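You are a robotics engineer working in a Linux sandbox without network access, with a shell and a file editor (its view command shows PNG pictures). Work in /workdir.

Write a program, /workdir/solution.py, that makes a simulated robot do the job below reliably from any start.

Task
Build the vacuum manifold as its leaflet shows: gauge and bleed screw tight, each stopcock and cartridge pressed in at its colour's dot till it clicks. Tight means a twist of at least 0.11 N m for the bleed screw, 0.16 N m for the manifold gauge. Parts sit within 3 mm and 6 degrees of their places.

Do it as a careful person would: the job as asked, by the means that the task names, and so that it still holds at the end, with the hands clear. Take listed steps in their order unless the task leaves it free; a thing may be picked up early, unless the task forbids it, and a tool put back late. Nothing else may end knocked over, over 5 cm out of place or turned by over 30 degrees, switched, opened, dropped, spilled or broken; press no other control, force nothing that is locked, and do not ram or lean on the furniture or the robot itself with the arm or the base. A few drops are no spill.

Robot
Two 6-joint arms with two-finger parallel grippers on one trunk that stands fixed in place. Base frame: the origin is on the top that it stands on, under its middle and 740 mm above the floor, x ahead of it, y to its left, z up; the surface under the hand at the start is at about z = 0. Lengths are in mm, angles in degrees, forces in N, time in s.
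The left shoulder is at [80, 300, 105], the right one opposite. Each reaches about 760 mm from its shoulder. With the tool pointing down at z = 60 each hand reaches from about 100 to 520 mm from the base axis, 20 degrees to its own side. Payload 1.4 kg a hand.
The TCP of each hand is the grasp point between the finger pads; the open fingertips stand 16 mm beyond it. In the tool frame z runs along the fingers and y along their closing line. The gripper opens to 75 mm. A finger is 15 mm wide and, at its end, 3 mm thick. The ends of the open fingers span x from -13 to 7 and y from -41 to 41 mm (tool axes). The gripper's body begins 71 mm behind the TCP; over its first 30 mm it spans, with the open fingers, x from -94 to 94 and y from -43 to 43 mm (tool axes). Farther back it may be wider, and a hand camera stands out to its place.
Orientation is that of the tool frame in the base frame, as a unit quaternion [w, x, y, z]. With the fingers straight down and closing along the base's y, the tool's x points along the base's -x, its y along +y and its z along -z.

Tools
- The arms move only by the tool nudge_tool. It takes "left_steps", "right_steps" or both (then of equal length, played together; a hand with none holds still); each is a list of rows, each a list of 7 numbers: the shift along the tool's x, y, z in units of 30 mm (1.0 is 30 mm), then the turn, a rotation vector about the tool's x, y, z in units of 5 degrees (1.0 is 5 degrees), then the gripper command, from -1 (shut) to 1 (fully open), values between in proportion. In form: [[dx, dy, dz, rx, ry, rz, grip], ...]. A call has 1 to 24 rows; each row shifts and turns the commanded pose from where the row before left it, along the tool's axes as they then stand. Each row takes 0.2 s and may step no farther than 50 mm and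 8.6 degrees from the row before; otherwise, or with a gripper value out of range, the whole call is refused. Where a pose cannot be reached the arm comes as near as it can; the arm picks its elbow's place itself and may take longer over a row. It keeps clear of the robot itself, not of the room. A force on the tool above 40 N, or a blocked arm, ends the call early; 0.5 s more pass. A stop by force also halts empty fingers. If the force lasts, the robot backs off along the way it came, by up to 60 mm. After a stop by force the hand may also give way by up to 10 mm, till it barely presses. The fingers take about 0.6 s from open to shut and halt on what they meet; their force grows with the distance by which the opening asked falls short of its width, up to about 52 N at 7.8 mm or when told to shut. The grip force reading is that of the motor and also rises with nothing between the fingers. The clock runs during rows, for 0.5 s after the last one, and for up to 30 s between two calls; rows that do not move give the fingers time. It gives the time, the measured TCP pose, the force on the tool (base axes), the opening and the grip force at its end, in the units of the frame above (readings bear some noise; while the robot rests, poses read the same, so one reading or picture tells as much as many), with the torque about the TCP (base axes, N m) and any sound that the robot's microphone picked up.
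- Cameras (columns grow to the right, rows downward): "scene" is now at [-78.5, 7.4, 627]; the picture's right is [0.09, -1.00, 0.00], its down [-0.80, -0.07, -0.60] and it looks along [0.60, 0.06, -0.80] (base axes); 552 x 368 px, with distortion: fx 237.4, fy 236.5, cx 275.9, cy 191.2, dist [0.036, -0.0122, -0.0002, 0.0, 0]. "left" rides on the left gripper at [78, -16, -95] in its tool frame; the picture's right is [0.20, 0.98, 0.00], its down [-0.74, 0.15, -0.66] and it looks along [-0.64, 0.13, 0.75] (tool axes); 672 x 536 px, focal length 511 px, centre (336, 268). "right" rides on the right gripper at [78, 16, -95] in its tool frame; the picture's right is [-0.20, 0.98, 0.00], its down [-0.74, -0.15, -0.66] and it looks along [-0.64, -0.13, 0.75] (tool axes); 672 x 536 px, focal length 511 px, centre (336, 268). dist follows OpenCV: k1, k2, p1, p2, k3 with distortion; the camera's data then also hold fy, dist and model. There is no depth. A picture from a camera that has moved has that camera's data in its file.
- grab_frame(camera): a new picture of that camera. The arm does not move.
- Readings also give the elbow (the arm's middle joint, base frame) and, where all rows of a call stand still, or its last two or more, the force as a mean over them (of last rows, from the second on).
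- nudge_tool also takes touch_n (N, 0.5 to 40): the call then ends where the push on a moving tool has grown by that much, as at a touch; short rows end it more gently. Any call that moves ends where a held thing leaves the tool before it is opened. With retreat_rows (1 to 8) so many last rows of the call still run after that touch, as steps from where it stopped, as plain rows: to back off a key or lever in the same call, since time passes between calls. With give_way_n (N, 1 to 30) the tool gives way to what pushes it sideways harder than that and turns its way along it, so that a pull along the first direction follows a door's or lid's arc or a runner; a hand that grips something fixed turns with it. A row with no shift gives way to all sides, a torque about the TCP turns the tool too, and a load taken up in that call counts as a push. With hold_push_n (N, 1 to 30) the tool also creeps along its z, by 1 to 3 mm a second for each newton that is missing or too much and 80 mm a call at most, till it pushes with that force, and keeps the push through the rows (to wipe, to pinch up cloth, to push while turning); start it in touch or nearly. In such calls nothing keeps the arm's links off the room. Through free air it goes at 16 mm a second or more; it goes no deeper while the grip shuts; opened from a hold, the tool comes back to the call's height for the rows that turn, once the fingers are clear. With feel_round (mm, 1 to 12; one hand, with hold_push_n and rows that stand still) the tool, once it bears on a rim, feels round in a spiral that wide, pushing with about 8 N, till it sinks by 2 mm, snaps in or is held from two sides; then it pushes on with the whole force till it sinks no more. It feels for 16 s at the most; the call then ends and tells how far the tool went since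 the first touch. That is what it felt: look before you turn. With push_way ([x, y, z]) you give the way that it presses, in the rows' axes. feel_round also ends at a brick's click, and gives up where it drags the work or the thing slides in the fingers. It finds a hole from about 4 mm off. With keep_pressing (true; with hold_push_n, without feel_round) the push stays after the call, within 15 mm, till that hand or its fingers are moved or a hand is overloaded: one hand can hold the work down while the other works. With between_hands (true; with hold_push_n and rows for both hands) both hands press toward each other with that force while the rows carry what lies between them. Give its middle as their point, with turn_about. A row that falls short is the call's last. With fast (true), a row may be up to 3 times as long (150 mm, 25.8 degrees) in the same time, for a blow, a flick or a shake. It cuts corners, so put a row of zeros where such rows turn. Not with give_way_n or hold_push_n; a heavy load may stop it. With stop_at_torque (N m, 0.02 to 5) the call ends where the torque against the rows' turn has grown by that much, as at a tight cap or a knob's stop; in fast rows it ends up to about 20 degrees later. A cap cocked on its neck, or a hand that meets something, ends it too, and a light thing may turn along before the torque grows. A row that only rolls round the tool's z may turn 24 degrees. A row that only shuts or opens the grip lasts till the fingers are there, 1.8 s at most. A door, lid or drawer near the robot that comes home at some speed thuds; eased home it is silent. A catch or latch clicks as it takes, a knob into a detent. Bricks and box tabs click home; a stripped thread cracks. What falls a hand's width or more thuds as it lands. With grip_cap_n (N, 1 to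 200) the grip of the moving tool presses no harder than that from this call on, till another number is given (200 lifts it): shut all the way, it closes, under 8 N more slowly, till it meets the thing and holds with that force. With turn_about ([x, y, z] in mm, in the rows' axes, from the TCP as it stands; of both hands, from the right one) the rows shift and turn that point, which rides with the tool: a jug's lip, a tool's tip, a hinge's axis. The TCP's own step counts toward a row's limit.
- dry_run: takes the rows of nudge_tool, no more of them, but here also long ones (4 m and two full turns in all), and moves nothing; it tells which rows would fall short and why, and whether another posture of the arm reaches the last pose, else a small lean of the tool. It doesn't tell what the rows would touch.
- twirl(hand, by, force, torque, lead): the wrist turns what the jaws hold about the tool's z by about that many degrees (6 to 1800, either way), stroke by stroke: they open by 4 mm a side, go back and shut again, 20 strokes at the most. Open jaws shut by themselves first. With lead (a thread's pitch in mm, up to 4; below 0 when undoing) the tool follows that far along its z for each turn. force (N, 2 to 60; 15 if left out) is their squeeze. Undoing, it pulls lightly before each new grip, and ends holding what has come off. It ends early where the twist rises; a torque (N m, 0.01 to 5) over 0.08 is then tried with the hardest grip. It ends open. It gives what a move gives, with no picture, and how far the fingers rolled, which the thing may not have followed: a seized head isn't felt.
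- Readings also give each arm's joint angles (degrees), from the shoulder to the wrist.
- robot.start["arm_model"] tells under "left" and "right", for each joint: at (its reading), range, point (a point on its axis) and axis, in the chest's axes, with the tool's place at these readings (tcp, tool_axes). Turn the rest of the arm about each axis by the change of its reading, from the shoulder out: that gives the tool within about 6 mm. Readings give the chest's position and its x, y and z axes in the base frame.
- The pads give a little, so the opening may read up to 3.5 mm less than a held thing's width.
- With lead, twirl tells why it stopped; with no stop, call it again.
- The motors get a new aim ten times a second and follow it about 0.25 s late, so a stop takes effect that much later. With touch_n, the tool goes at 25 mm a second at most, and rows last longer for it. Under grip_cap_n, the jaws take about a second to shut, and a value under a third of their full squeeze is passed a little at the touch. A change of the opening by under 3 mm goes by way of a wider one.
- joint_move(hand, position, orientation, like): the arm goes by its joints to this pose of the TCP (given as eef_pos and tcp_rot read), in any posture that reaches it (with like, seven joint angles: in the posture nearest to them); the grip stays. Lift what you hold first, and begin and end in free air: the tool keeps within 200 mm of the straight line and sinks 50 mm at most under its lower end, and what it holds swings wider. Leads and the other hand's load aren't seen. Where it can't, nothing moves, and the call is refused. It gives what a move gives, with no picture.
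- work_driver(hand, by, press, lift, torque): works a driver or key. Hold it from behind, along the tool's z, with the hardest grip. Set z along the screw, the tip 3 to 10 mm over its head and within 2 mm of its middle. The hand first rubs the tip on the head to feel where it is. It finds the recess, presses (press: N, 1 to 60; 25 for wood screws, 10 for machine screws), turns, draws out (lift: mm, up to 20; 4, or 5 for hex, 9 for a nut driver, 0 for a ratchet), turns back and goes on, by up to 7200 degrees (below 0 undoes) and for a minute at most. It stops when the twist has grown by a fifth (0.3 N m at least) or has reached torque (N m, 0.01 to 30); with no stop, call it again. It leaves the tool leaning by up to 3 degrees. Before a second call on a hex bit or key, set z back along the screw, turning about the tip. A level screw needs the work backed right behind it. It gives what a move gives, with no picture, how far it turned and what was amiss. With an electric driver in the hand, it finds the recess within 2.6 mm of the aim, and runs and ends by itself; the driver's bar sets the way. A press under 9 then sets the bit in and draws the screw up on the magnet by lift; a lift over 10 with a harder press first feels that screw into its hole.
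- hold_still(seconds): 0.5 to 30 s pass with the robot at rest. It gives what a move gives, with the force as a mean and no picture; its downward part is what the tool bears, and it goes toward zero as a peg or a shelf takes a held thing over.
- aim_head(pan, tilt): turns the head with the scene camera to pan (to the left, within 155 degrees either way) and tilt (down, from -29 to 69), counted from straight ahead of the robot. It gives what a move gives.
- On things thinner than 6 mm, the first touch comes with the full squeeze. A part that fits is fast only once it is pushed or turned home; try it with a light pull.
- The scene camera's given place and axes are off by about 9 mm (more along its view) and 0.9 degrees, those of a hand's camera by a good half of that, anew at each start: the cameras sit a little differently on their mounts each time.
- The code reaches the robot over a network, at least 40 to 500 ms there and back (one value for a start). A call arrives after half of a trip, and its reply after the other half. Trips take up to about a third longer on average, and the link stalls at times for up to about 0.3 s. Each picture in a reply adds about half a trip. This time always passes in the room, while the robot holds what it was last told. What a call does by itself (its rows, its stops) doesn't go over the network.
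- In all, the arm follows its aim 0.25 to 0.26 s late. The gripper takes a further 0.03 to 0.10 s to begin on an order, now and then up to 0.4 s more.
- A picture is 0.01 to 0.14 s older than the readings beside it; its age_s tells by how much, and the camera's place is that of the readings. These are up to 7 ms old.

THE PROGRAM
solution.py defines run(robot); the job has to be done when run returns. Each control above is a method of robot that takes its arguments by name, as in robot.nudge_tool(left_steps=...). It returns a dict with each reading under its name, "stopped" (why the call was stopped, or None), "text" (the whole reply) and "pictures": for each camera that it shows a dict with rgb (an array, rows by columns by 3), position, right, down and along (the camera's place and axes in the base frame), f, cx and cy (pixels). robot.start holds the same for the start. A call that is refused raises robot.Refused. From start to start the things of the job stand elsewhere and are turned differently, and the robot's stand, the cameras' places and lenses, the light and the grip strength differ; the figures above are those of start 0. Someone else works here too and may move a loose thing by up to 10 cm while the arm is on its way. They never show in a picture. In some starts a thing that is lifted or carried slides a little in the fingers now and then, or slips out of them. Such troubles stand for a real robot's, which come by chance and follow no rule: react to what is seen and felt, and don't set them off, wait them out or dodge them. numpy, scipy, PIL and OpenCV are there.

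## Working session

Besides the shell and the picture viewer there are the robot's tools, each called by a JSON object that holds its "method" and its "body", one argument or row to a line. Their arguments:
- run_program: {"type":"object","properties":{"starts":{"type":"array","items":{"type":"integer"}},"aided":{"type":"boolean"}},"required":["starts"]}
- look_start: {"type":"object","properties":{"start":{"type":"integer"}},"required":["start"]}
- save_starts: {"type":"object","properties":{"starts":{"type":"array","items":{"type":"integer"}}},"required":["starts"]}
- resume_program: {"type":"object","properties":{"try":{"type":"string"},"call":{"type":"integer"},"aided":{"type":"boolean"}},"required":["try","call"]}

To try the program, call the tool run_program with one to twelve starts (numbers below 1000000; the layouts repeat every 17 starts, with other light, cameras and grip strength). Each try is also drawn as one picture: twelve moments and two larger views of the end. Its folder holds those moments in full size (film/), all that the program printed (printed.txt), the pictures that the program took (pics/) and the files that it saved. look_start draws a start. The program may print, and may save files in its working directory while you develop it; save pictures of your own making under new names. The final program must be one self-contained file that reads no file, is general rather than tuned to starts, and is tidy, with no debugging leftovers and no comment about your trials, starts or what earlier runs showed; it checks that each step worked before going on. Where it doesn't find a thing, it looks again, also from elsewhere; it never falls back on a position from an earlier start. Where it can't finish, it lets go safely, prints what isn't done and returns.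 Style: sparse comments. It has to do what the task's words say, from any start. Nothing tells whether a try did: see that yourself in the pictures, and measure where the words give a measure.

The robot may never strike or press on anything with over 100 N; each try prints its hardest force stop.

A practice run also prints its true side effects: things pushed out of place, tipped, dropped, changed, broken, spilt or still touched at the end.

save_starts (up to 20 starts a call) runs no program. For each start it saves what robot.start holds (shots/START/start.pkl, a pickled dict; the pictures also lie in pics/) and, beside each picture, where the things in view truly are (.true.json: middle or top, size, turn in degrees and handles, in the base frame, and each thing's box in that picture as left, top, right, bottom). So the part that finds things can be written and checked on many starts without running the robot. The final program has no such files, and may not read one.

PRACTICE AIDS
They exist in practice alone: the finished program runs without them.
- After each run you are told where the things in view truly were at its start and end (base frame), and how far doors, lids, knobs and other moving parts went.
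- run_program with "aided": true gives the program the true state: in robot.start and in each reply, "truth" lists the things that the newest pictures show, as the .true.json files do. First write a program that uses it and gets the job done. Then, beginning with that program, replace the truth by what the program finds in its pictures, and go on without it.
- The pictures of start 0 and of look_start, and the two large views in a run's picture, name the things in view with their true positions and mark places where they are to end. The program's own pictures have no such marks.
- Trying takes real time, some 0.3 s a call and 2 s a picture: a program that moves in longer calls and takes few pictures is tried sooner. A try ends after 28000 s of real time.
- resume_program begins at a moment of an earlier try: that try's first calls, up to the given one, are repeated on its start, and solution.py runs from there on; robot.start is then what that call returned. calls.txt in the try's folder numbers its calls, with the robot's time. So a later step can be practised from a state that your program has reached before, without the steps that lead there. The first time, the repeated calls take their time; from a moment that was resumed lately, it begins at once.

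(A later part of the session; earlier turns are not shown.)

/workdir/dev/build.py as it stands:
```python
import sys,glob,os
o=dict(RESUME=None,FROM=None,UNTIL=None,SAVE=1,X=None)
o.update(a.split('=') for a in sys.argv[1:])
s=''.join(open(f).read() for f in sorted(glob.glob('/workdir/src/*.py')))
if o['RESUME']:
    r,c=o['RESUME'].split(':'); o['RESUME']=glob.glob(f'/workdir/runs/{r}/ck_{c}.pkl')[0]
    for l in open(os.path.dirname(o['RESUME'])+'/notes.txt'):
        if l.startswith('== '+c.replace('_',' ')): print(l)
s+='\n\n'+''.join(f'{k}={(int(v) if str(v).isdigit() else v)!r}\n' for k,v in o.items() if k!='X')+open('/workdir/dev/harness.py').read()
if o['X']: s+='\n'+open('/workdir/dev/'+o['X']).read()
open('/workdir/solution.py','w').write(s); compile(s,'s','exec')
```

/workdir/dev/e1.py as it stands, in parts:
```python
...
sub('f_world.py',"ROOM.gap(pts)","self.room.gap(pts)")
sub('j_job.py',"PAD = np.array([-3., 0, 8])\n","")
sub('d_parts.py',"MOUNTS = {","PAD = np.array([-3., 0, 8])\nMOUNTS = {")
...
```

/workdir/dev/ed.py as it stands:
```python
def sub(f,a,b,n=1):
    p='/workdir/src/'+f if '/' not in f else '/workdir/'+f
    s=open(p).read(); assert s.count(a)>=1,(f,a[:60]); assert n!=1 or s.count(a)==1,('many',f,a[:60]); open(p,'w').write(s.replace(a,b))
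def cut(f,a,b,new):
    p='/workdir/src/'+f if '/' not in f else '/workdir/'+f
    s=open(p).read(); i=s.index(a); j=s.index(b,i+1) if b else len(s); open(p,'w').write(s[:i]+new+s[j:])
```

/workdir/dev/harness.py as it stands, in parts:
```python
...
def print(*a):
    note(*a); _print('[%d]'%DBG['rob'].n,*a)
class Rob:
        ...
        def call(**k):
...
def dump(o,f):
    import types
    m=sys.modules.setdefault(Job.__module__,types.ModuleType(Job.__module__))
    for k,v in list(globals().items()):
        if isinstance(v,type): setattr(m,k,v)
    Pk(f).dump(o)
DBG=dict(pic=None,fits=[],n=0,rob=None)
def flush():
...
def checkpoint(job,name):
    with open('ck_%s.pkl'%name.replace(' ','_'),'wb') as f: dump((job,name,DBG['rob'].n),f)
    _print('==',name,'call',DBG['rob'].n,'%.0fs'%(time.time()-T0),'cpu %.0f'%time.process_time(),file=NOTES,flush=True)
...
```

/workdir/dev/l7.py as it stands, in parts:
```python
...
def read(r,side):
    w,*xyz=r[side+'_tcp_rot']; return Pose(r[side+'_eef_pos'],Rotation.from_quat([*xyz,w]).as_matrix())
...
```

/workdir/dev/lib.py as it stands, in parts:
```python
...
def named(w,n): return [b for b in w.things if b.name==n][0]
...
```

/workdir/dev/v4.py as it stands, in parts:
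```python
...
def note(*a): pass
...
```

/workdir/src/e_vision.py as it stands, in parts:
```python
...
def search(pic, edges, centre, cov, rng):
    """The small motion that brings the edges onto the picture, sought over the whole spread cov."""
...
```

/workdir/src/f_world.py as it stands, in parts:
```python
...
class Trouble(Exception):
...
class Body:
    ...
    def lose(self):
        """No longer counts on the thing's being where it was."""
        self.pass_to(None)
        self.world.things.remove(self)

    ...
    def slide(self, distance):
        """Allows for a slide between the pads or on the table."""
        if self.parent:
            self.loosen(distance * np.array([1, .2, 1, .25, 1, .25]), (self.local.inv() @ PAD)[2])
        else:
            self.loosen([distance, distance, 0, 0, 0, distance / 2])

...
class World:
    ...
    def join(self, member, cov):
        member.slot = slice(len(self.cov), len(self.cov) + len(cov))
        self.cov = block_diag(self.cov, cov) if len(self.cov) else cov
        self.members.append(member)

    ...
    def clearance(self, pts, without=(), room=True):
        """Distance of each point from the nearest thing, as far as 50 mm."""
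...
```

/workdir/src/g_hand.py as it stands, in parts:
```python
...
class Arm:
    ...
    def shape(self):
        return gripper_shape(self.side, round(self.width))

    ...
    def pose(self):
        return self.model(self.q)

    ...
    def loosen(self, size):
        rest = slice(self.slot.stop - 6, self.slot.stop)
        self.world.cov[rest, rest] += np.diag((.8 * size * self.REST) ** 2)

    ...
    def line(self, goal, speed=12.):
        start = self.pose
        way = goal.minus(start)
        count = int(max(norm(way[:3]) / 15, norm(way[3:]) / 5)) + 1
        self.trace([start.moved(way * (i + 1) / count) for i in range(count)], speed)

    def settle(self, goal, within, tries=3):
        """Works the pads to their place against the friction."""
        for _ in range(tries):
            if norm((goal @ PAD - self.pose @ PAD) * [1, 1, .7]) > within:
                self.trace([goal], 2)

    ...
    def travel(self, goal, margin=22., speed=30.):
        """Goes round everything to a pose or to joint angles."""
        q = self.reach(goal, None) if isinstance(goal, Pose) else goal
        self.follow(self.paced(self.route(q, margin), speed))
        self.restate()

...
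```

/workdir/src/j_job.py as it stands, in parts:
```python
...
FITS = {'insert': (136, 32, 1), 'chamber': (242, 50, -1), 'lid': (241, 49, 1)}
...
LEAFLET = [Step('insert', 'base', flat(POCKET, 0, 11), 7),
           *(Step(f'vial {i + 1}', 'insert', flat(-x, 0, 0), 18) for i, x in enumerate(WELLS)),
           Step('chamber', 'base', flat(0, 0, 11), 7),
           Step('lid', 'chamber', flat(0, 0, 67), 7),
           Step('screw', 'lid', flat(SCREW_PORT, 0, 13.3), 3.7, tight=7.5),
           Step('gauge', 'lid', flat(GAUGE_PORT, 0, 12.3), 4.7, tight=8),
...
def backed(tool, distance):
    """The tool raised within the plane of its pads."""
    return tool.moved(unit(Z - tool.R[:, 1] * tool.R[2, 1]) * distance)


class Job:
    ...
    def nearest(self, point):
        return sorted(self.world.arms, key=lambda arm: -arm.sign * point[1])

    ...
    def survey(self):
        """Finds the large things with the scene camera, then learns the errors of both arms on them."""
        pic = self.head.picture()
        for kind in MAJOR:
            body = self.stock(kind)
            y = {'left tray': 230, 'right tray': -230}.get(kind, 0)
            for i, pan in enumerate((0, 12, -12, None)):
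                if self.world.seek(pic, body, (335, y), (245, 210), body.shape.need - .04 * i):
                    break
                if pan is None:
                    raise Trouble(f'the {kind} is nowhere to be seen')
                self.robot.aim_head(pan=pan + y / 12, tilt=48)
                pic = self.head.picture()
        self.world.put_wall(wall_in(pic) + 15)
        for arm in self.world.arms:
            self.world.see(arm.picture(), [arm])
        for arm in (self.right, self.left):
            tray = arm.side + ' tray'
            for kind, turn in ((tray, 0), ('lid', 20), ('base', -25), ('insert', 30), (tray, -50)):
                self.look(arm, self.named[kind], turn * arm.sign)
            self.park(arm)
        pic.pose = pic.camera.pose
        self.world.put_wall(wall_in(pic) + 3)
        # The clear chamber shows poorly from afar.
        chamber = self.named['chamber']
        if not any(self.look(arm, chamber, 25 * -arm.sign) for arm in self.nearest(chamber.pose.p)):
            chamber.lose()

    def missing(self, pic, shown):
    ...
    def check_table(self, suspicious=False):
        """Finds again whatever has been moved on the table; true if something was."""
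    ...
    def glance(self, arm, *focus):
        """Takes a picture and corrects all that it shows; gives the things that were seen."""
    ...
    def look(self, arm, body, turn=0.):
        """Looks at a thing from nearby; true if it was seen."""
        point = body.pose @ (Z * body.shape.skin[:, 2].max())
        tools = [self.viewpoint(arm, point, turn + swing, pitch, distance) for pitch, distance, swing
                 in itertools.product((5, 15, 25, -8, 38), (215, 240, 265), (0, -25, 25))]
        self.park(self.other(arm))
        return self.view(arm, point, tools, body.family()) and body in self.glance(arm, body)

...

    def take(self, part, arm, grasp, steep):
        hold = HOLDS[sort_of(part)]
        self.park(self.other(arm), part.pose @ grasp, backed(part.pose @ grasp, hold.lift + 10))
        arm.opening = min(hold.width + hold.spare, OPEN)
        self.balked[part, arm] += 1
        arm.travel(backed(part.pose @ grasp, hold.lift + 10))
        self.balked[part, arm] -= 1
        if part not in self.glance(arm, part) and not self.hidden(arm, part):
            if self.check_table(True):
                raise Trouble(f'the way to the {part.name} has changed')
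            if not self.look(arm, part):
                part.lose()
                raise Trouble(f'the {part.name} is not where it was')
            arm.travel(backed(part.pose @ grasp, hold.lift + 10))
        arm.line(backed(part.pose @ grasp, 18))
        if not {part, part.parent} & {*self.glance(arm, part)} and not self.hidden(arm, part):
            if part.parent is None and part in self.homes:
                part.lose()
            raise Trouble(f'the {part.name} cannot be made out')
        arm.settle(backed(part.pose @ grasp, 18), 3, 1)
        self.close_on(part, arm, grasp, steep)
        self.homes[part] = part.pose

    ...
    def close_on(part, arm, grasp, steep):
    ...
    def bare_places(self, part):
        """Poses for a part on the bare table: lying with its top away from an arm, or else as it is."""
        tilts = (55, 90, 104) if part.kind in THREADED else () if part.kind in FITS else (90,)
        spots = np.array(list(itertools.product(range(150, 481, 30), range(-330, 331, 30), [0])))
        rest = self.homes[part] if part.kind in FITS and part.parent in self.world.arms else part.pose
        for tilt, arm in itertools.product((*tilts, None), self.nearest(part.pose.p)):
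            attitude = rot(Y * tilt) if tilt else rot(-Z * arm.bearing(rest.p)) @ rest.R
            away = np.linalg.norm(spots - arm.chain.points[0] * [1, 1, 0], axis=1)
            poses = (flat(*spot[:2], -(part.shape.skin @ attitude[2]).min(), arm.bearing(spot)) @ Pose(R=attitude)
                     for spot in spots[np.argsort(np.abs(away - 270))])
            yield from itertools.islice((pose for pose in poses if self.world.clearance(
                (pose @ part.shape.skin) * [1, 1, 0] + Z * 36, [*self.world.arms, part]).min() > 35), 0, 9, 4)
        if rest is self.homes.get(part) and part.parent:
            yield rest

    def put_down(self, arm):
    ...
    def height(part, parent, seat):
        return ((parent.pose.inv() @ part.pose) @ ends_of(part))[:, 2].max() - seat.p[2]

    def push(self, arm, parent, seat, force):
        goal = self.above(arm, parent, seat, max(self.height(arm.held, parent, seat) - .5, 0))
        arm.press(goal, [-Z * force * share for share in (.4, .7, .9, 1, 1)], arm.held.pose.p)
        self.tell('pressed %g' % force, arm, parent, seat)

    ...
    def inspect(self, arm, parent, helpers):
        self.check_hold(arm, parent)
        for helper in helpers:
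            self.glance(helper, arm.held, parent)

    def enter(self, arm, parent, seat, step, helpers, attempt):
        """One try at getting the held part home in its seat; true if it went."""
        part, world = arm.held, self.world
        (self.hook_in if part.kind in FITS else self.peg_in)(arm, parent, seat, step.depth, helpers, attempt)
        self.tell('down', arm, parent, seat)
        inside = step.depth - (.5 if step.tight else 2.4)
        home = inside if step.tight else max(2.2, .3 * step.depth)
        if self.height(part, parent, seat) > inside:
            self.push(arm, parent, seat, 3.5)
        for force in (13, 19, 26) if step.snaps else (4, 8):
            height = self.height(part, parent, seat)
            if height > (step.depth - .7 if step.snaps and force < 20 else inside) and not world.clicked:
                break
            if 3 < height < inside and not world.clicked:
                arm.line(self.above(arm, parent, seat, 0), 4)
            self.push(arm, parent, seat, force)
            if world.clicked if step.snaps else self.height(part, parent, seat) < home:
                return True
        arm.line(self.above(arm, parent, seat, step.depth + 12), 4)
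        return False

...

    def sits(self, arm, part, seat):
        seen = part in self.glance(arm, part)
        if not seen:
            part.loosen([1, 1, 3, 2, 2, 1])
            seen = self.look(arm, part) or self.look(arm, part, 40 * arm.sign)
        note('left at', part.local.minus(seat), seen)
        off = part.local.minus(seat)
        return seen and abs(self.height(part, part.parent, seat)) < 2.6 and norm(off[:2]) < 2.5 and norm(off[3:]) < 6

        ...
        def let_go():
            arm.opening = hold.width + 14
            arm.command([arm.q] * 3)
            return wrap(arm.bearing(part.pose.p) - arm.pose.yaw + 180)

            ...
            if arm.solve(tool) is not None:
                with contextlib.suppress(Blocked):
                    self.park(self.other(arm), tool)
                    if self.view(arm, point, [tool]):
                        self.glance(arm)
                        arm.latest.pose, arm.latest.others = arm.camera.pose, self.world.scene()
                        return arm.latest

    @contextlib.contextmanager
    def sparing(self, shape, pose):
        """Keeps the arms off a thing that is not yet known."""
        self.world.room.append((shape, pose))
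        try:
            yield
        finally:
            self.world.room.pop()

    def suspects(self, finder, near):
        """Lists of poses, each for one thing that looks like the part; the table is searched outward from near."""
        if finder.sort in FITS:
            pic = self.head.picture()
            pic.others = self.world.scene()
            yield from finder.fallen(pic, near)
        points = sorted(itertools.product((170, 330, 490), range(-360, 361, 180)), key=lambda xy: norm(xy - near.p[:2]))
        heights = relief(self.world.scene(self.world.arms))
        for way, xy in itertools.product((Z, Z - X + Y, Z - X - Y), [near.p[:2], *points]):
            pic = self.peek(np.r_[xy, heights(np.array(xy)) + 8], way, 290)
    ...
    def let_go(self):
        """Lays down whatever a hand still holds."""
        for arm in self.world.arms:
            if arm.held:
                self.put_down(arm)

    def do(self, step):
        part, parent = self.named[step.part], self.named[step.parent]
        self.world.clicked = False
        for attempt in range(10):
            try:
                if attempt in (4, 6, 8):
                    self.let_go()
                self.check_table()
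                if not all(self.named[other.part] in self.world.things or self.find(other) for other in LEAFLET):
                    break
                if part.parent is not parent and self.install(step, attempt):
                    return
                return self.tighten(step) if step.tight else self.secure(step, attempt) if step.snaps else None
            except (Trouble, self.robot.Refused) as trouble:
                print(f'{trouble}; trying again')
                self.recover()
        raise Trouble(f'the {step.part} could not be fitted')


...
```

View /workdir/v/a.png

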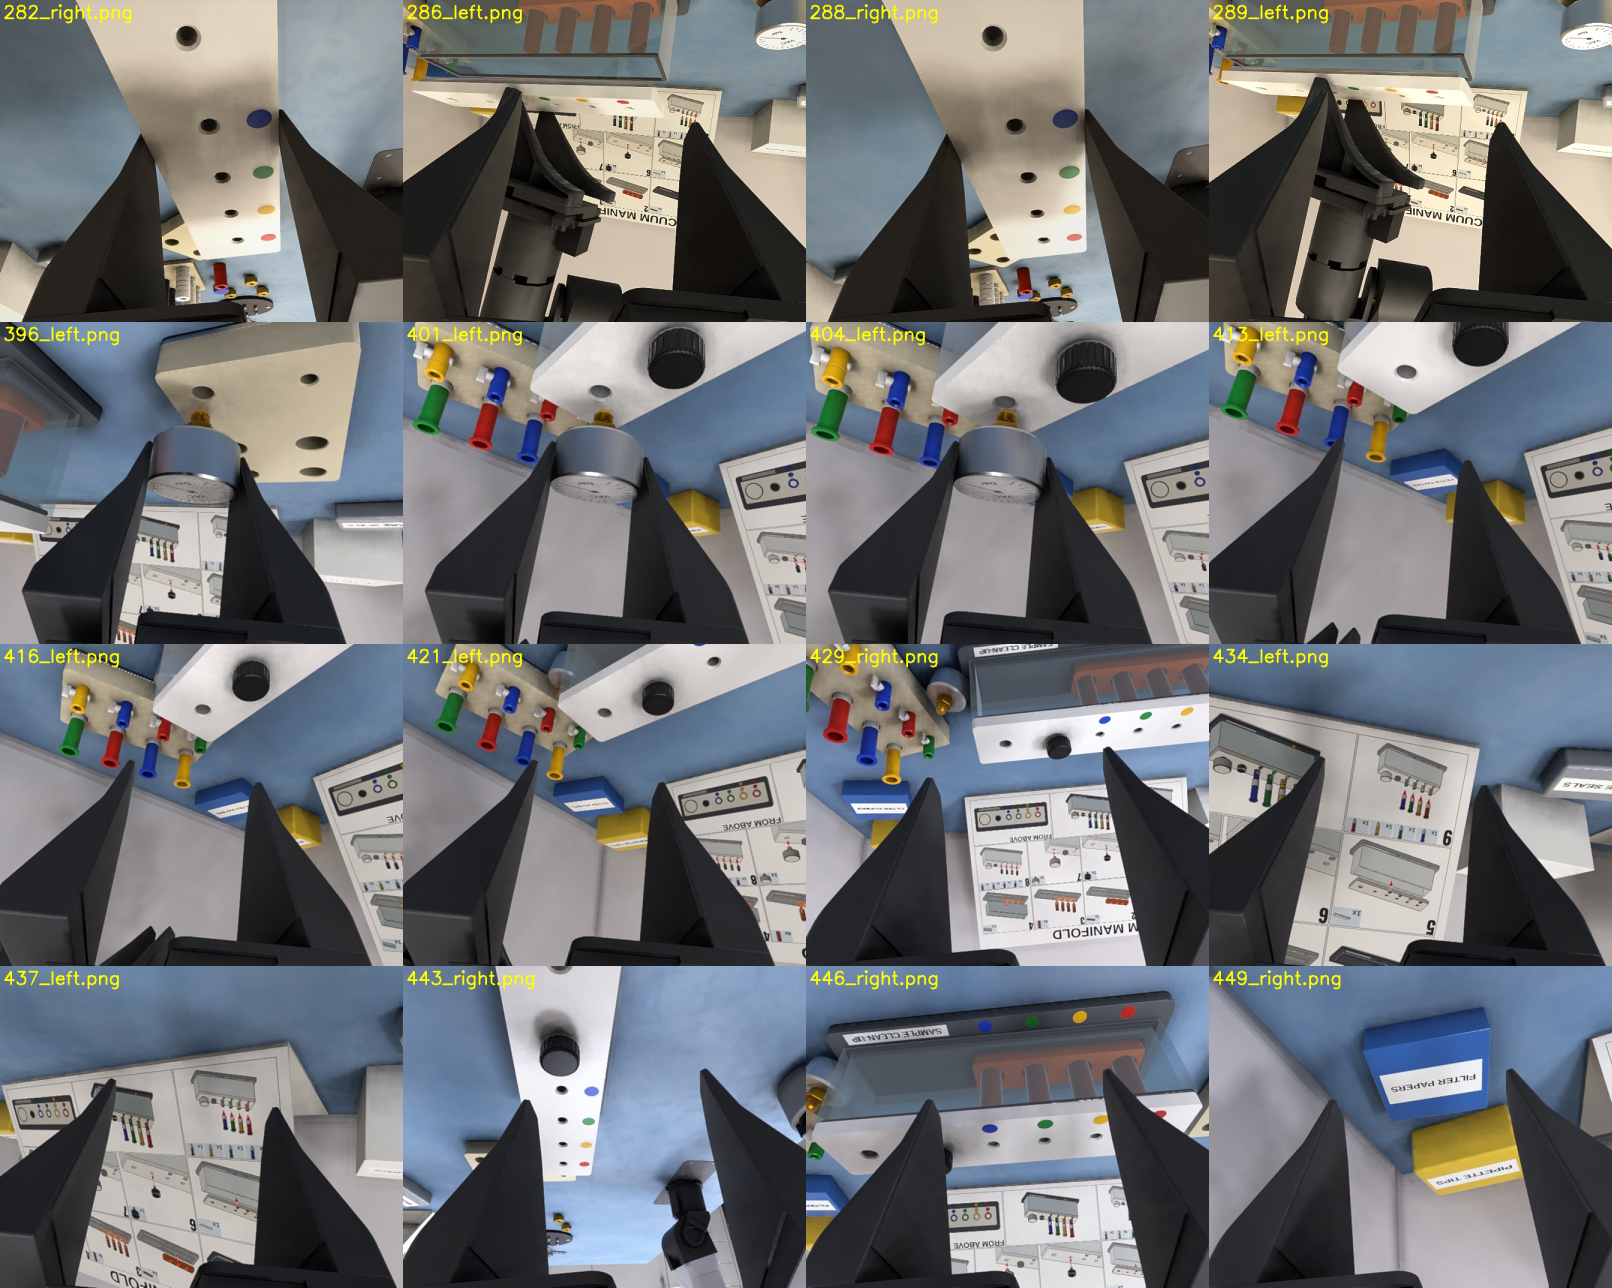

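View /workdir/runs/028_start123/film.png

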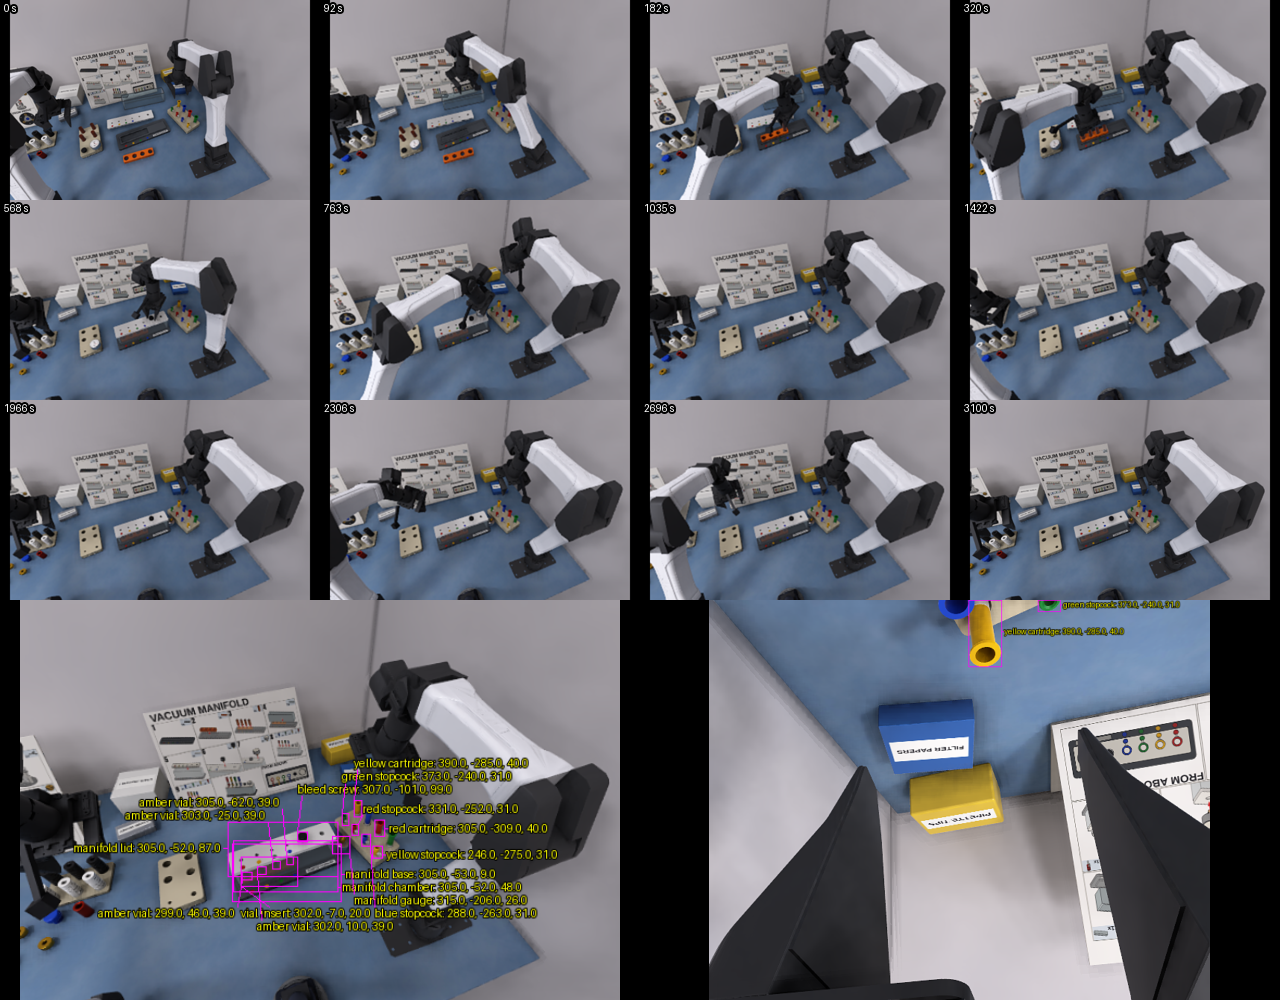

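```bash
cd /workdir && python - <<'E'
import glob,re
for part in ('gauge','screw','lid','chamber'):
    print('=====',part); out=[]
    for f in sorted(glob.glob('runs/0[12][0-9]_*/notes.txt')):
        if int(f[5:8])<14 or int(f[5:8])>25: continue
        s=open(f).read(); m=re.search(r'== %s call.*?(?=\n== |\Z)'%part,s,re.S)
        if not m: continue
        t=m.group(0).split('wrench')[0]; L=re.findall(r'\] (down|pressed \S+|left at) \[(.*?)\]',t); pl=re.search(r'plan (\w)\w* cost (\d+)',t)
        if not L or not pl: continue
        k=max([i for i,l in enumerate(L) if l[0]=='down'] or [0])
        out.append(f[5:8]+'_'+f.split('start')[1].split('/')[0]+' %s%s n%d '%(pl[1],pl[2],sum(l[0]=='down' for l in L))+' '.join(l[0][0]+l[1].split()[2] for l in L[k:])+(' xy %s %s'%tuple(L[-2][1].split()[:2]) if len(L)>1 else ''))
    print(' | '.join(out[-45:] if part=='gauge' else out[-26:]))
E
```

```text
===== gauge
019_27 l19 n1 d0.7 p-0. l0.2 xy 0.2 -0.1 | 019_29 l19 n1 d1. p-0.6 l0.2 xy -0.1 0.1 | 019_30 l18 n1 d0.6 p-0.2 l0.3 xy 0. -0.3 | 019_32 l19 n1 d0.1 p-0.8 l0.2 xy 0.5 0.3 | 020_36 l19 n1 d3.2 p2.3 p1.9 l0.1 xy 0.7 -0.6 | 020_39 l20 n1 d1.3 p-1.9 l-0.6 xy 1.5 -1.3 | 020_42 l24 n1 d0.7 p-1.3 l0. xy -0.3 0.2 | 022_36 l19 n1 d2.2 p-0.5 l0.1 xy -0.3 -0.6 | 022_62 l16 n1 d0.5 p-0.2 l0. xy 1.1 0.9 | 022_68 l23 n6 d6.8 p6.2 xy 2.3 -0.9 | 022_69 l33 n1 d1.3 p-0.9 l0.1 xy 0.3 -0.4 | 022_71 l16 n1 d0.7 p-0.6 l-0.1 xy 0.5 0.7 | 022_72 l19 n1 d1.3 p0.1 l0.1 xy -0.8 0.5 | 022_73 l20 n1 d0.1 p-0.7 l0. xy 0.9 -0.6 | 022_74 l19 n1 d0.8 p-0. l0.2 xy 0.6 1.2 | 022_76 l24 n1 d1.4 p-0.1 l0.2 xy -0.3 -0.1 | 022_77 l24 n1 d0.7 p-0.8 l0.2 xy 0.8 0.3 | 023_78 l19 n1 d2.7 p-0. p0.1 l0.2 xy 0.1 0.2 | 023_79 l16 n1 d1. p-0.3 l0. xy -0.4 -0.8 | 023_81 l18 n2 d0.6 p-0.4 l0.2 xy 0.2 -0.6 | 023_82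 l17 n1 d0.9 p-1. l0.1 xy 0.3 -0.5 | 023_84 l21 n1 d2.1 p-0. l0.3 xy -0.1 0. | 023_85 l23 n2 d0.3 p-1.3 l0.2 xy 0.9 -0.4 | 023_87 l19 n1 d1.4 p-0.2 l0.1 xy 0.1 -1. | 024_100 l19 n1 d0.9 p-0.3 l0.1 xy -0.2 -0.3 | 024_101 l21 n1 d0.7 p-0.7 l0.2 xy 0.8 0.6 | 024_102 l23 n1 d1.3 p-0.6 l0. xy -0.6 0.3 | 024_104 l19 n1 d0.5 p-0.3 l0. xy 0.1 0.1 | 024_105 l16 n1 d1.7 p-0.3 l0.2 xy 0. -0.1 | 024_107 l20 n1 d1.3 p-0.3 l0.1 xy 0.7 -0.4 | 024_109 l19 n1 d0.6 p-0.4 l0.1 xy 1. 1.1 | 024_110 l25 n1 d2. p-0. l-0.3 xy -0.8 -1.2 | 024_111 l24 n1 d0.3 p-0.8 l0.2 xy 0.2 1.1 | 025_100 l19 n1 d0.6 p-0.2 l0.1 xy 0.6 0.5 | 025_103 l33 n1 d0.6 p-1.1 l0. xy 0.1 1.4 | 025_104 l19 n1 d0.7 p-0.5 l0.1 xy 1.3 0.1 | 025_108 l19 n1 d3.2 p-0.4 l0.1 xy 0.3 1. | 025_88 l16 n1 d0.7 p-1. l0.1 xy -0. -0.6 | 025_89 l19 n1 d2.5 p-0.6 l0.1 xy -0.3 0.3 | 025_90 l20 n1 d1. p-0.6 l0.1 xy -0.6 0.8 | 025_91 l19 n1 d2.3 p-0.3 l0.1 xy -0.2 -0.4 | 025_92 l19 n1 d3.1 p-0.6 l0. xy -0.1 0.5 | 025_93 l24 n1 d1.6 p-0.4 l0.1 xy -0. 0.2 | 025_94 l24 n1 d2.4 p-0.2 l0.1 xy -1. -0.6 | 025_95 l19 n1 d1.9 p0.1 l0.4 xy -1.1 -0.3
===== screw
023_81 l16 n1 d-0.9 p-5.4 l-8.1 xy -4.1 0.2 | 023_85 l20 n1 d1.2 p0. l1.2 xy -0.8 -1.2 | 023_87 l16 n1 d1.6 p1.3 l0.6 xy 0.5 0.1 | 024_100 l16 n1 d1.3 p0.6 l0.4 xy 0.3 -0.2 | 024_101 l14 n1 d1.2 p0.2 l0.2 xy 0.2 -0.3 | 024_102 l20 n1 d1.8 p0.9 l0.7 xy -0.8 -0.6 | 024_103 l20 n6 d3.4 p2. p-0.1 l0.9 xy -0.1 -3. | 024_104 l16 n1 d1.1 p0.6 l0.2 xy -0.2 0.1 | 024_105 l16 n1 d1.2 p0.3 l0.2 xy 0.4 -0.3 | 024_107 l17 n1 d1.4 p0.7 l0.5 xy 0.9 0.2 | 024_108 l21 n7 d5. p1.6 p2.1 l6.3 xy 0.8 -0.7 | 024_109 l21 n6 d-0.2 p-1.2 l1. xy -0.9 -0. | 024_110 l29 n16 d1.7 p0.6 l0.9 xy -2.8 0.5 | 024_111 l22 n1 d1.9 p1.1 p1.8 l0.6 xy -0.5 -0.2 | 025_100 l16 n1 d1.2 p0.6 l0.4 xy -0.1 0.1 | 025_103 l20 n1 d2. p1.3 l0.7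 xy -0.8 -0.7 | 025_104 l16 n1 d0.7 p0.2 l0.4 xy 0.2 0.7 | 025_108 l21 n1 d2.2 p1.7 l0.7 xy -0.6 -0.3 | 025_88 l16 n1 d1.7 p0.7 l0.5 xy -0.3 -0.3 | 025_89 l21 n1 d2. p1. l0.8 xy -0.8 -0.1 | 025_90 l19 n1 d1.5 p0.6 l0.5 xy 1.3 0.4 | 025_91 l21 n1 d2.1 p1.9 l0.8 xy -1.3 -0.6 | 025_92 l21 n1 d1.8 p0.9 l0.4 xy -0.3 -0.1 | 025_93 l29 n1 d2. p1. l0.6 xy 0.5 0. | 025_94 l22 n1 d1.7 p0.7 l0.5 xy -0.9 -0.3 | 025_95 l16 n1 d1.5 p0.8 l0.5 xy 0.1 0.2
===== lid
023_84 l19 n1 d0.5 p-0.4 l0.1 xy 0. -0.1 | 023_85 l20 n1 d0.4 p-0.7 l-0.1 xy -0.5 0.1 | 023_87 r18 n1 d0.6 p-0.2 l0.2 xy -0.5 0.4 | 024_100 r23 n1 d0.8 p-0.3 l-0.1 xy -0.5 0.1 | 024_101 l19 n1 d1. p-0. l0.1 xy -0.8 -0.6 | 024_102 l20 n1 d0.3 p-0.5 l-0.1 xy -0. 0.1 | 024_103 r22 n1 d0.5 p-0.3 l-0.1 xy 0.5 -0.1 | 024_104 r17 n1 d0.1 p-0.7 l-0.1 xy -0.1 -0.3 | 024_105 r16 n1 d-0.5 p-1.4 l-0.2 xy 0.1 0.4 | 024_107 l22 n1 d2. p0.5 l0. xy -0.1 -0.5 | 024_108 r32 n1 d-0. p-1. l0.1 xy 0.4 0.4 | 024_109 r21 n1 d0.3 p-0.2 l-0. xy 0.1 0.5 | 024_110 r16 n1 d-0.3 p-1.6 l-0.2 xy 0.2 -0.5 | 024_111 r25 n1 d0.1 p-0.6 l-0.1 xy 0.4 -0.4 | 025_100 l24 n1 d0.5 p0. l-0.1 xy 0.2 0.1 | 025_103 r22 n1 d0.9 p0.2 l0.1 xy 0.9 0.1 | 025_104 r17 n1 d0.8 p-0.6 l0.1 xy -0.7 -0.2 | 025_108 r35 n1 d0.5 p-0.4 l-0.1 xy 0.3 -0.1 | 025_88 r17 n1 d0.4 p-0.3 l0.1 xy 0.2 -0.3 | 025_89 r17 n1 d0.6 p0.1 l-0.2 xy -0.4 -0. | 025_90 l23 n1 d0.9 p0.3 l-0.1 xy 0.4 -0.3 | 025_91 r40 n1 d-0. p-0.8 l-0.1 xy 0.5 -0.1 | 025_92 r22 n1 d0.2 p-0.4 l-0. xy 0.2 0.3 | 025_93 r15 n1 d0.2 p-0.8 l-0.1 xy -0.5 -0.7 | 025_94 r25 n1 d0.3 p-0.6 l0. xy -0. 0.2 | 025_95 r16 n1 d0.9 p-0. l-0.2 xy -0.3 0.
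===== chamber
023_85 l29 n1 d0.6 p-0.1 l0.1 xy -0.7 -1. | 023_87 l23 n1 d0.4 p0. l-0.3 xy -0.3 0.4 | 024_100 r22 n1 d-0.1 p-0.3 l0.1 xy 0.8 -0.1 | 024_101 l25 n1 d0.9 p0.6 l-0.2 xy -0.2 -0.2 | 024_102 l30 n2 d2. p0.3 l0.2 xy 0.3 -1. | 024_103 r24 n1 d1.6 p0.5 l-0.3 xy 1.7 -0.2 | 024_104 l22 n1 d0.5 p0. l0.1 xy -0.7 0.1 | 024_105 l28 n1 d0.7 p-0.1 l0.2 xy -1.4 -0.9 | 024_106 r51 n1 d1.5 p0.2 l0.1 xy 1.1 -0.9 | 024_107 l30 n2 d1.6 p-0.1 l0.1 xy -0.3 -0.6 | 024_108 r31 n1 d3.4 p2. p1.3 l-0.1 xy 0.9 -0.1 | 024_109 l30 n4 d1. p0.1 l-0. xy -0.6 -0.9 | 024_110 r32 n1 d0.6 p0.1 l0.3 xy 0.4 0.7 | 024_111 l32 n1 d1.5 p-0.1 l0.2 xy -0.4 0.2 | 025_100 r22 n1 d0.3 p-0.2 l0.2 xy 0.9 0. | 025_103 r24 n1 d1.2 p0.4 l-0.1 xy 1.1 -0.2 | 025_104 l23 n1 d0.7 p0.1 l0. xy -1. 0.6 | 025_108 r31 n1 d2. p-0.1 l0. xy 1.1 -0.6 | 025_88 l28 n1 d0.6 p-0.3 l-0.3 xy -1.3 0.2 | 025_89 r54 n2 d0.8 p-0.2 l0.2 xy 1.2 -0.1 | 025_90 l30 n2 d0.8 p-0. l0.1 xy 1. -0.3 | 025_91 r31 n1 d0.3 p-0.2 l0.1 xy 1. -0.1 | 025_92 l30 n1 d1.2 p0.3 l0. xy -0.4 -0.3 | 025_93 r31 n1 d1.2 p0.1 l-0.1 xy 0.9 -0.5 | 025_94 l33 n1 d0.4 p-0.1 l0.3 xy 0.1 0.8 | 025_95 r23 n1 d0.3 p0.1 l0.2 xy -0.3 -0.4
```

```bash
cd /workdir && cp -r src old/src_13 && grep -h -A14 "== insert" runs/02[45]_*/notes.txt | grep -E "pressed" | sed -E 's/.*pressed ([0-9.]+) \[ *[^ ]+ +[^ ]+ +([^ ]+).*/\1:\2/' | tr '\n' ' '; python - <<'E'
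import sys; sys.path.insert(0,'dev')
from ed import *
sub('j_job.py','''        home = inside if step.tight else max(2.2, .3 * step.depth)
''','''        home = 2.7 if step.tight else 1.3 if part.kind in ('chamber', 'lid') else max(2.2, .3 * step.depth)
''')
sub('j_job.py','''            self.push(arm, parent, seat, force)
            if world.clicked if''','''            self.push(arm, parent, seat, force)
            if step.tight and self.height(part, parent, seat) > 1.8:
                self.inspect(arm, parent, helpers)
            if world.clicked if''')
sub('j_job.py','''    def sits(self, arm, part, seat):
''','''    def sits(self, arm, part, seat):
        if part.kind == 'lid' and part not in self.glance(arm):  # it may have slid between the pads on its way in
            part.loosen([6, 1, 2, 1, 1, 1])
''')
sub('j_job.py','''        # The clear chamber shows poorly from afar.
        chamber = self.named['chamber']
        if not any(self.look(arm, chamber, 25 * -arm.sign) for arm in self.nearest(chamber.pose.p)):
            chamber.lose()
''','''        self.measure(self.named['chamber'])  # being clear, it shows poorly from afar

    def measure(self, part):
        if not any(self.look(arm, part, 25 * -arm.sign) for arm in self.nearest(part.pose.p)):
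            part.lose()
''')
sub('j_job.py','''                if attempt in (4, 6, 8):
                    self.let_go()
                self.check_table()
''','''                if attempt in (4, 6, 8):
                    self.let_go()
                self.check_table()
                if attempt and part.kind == 'chamber' and part.parent is None and part in self.world.things:
                    part.slide(6)
                    self.measure(part)
''')
sub('j_job.py','''        if rest is self.homes.get(part) and part.parent:
            yield rest
''','')
sub('j_job.py','''        rest = self.homes[part] if part.kind in FITS and part.parent in self.world.arms else part.pose
''','''        feet, rest = [arm.chain.points[0][:2] for arm in self.world.arms], part.pose
        if part.kind in FITS and part.parent in self.world.arms:
            rest = self.homes[part]
            yield rest
''')
sub('j_job.py','''            yield from itertools.islice((pose for pose in poses if self.world.clearance(''','''            poses = (pose for pose in poses if cdist(feet, (pose @ part.shape.skin)[:, :2]).min() > 130)
            yield from itertools.islice((pose for pose in poses if self.world.clearance(''')
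sub('j_job.py','''"""Poses for a part on the bare table: lying with its top away from an arm, or else as it is."""''','''"""Poses for a part on the bare table: where a long one stood, lying with its top away from an arm, or as it is."""''')
sub('j_job.py','''        self.balked[part, arm] += 1
        arm.travel(backed(part.pose @ grasp, hold.lift + 10))
        self.balked[part, arm] -= 1
''','''        with self.minding(part, arm):
            arm.travel(backed(part.pose @ grasp, hold.lift + 10))
''')
sub('j_job.py','''        arm.line(backed(part.pose @ grasp, 18))
        if not {''','''        with self.minding(part, arm, .3):
            arm.line(backed(part.pose @ grasp, 18))
        if not {''')
sub('j_job.py','''        arm.settle(backed(part.pose @ grasp, 18), 3, 1)
        self.close_on(part, arm, grasp, steep)
''','''        with self.minding(part, arm, .3):
            arm.settle(backed(part.pose @ grasp, 18), 3, 1)
            self.close_on(part, arm, grasp, steep)
''')
sub('j_job.py','''    def take(self, part, arm, grasp, steep):
''','''    @contextlib.contextmanager
    def minding(self, part, arm, weight=1.):
        """Holds it against an arm if it does not get to the part."""
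        try:
            yield
        except Trouble:
            self.balked[part, arm] += weight
            raise

    def take(self, part, arm, grasp, steep):
''')
E
cat > dev/xg.py <<'E'
def run(robot):
    rob=DBG['rob']=Rob(robot)
    job=Job(rob); job.survey(); ch=job.named['chamber']
    _carry=Job.carry; N=[0]; _close=Job.close_on
    def carry(s,arm,*a):
        r=_carry(s,arm,*a)
        if arm.held is ch and N[0]<4: N[0]+=1; raise Trouble('TEST')
        return r
    def close(part,*a):
        if part is ch and N[0]==0: N[0]+=1; raise Trouble('TEST0')
        _close(part,*a)
    Job.carry=carry; Job.close_on=staticmethod(close); Job.tighten=lambda s,step: None
    try:
        for step in LEAFLET[5:9]:
            checkpoint(job,step.part); job.do(step)
    except Exception as e:
        note(traceback.format_exc()[-900:]); print('FAILED',repr(e)); checkpoint(job,'end')
    flush(); pickle.dump((rob.log,AIMS,FITLOG),open('log.pkl','wb'))
E
python dev/build.py X=xg.py
```

```text
4:-0.5 4:-0.8 4:-0.8 4:-0.8 4:-0.1 4:-0.4 4:-0.8 4:-0.4 4:-0.7 4:-1. 4:-0.6 4:-0.3 4:-1.1 4:-1. 4:-0.3 4:1. 4:-0.6 4:-0.7 3.5:13.9 4:-0.6 3.5:6.6 4:0.3 4:-0.1 4:1.5 4:-1. 4:-1. 4:-0.5 3.5:7.1 3.5:8.2 4:0.3 
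```

```bash
cd /workdir; ls; ls src dev old; wc -l solution.py src/*; cat dev/xg.py
```

```text
dev
old
pics
runs
shots
solution.py
src
start0
v
dev:
G.json
aims.py
an1.py
ba.py
base0.py
build.py
cams.pkl
cmp.py
d.py
data.py
dry.py
dry2.py
dry3.py
dry4.py
e1.py
e2.py
e3.py
e4.py
e5.py
e6.py
e7.py
e8.py
e9.py
ed.py
end.py
f1.py
final.py
g1.py
gshapes.py
harness.py
head.txt
kin0.py
l1.py
l2.py
l3.py
l4.py
l5.py
l6.py
l7.py
l8.py
l9.py
lib.py
m1.py
m2.py
m3.py
m4.py
m5.py
mont.py
mounts.pkl
n1.py
n2.py
n3.py
n4.py
n5.py
n6.py
n7.py
n8.py
p.py
p1.py
p2.py
p3.py
p4.py
s1.py
s10.py
s2.py
s3.py
s4.py
s5.py
s6.py
s7.py
s8.py
s9.py
seq.py
sh.py
show4.py
smoke.py
t1.py
t2.py
t3.py
t4.py
t5.py
t6.py
t7.py
t8.py
tr.py
u1.py
u2.py
u3.py
u4.py
u5.py
u6.py
u7.py
u8.py
u9.py
v1.py
v2.py
v3.py
v4.py
v5.py
w1.py
w2.py
x0.py
x1.py
x2.py
xa.py
xb.py
xd.py
xe.py
xf.py
xg.py
z.py

old:
c_vision.py
final_1.py
src_1
src_10
src_11
src_12
src_13
src_2
src_3
src_4
src_5
src_6
src_7
src_8
src_8pre
src_9

src:
a_geo.py
b_arm.py
c_shapes.py
d_parts.py
e_vision.py
f_world.py
g_hand.py
h_find.py
j_job.py
  2435 solution.py
   100 src/a_geo.py
    63 src/b_arm.py
   153 src/c_shapes.py
   168 src/d_parts.py
   300 src/e_vision.py
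   204 src/f_world.py
   321 src/g_hand.py
   132 src/h_find.py
   872 src/j_job.py
  4748 total
def run(robot):
    rob=DBG['rob']=Rob(robot)
    job=Job(rob); job.survey(); ch=job.named['chamber']
    _carry=Job.carry; N=[0]; _close=Job.close_on
    def carry(s,arm,*a):
        r=_carry(s,arm,*a)
        if arm.held is ch and N[0]<4: N[0]+=1; raise Trouble('TEST')
        return r
    def close(part,*a):
        if part is ch and N[0]==0: N[0]+=1; raise Trouble('TEST0')
        _close(part,*a)
    Job.carry=carry; Job.close_on=staticmethod(close); Job.tighten=lambda s,step: None
    try:
        for step in LEAFLET[5:9]:
            checkpoint(job,step.part); job.do(step)
    except Exception as e:
        note(traceback.format_exc()[-900:]); print('FAILED',repr(e)); checkpoint(job,'end')
    flush(); pickle.dump((rob.log,AIMS,FITLOG),open('log.pkl','wb'))
```

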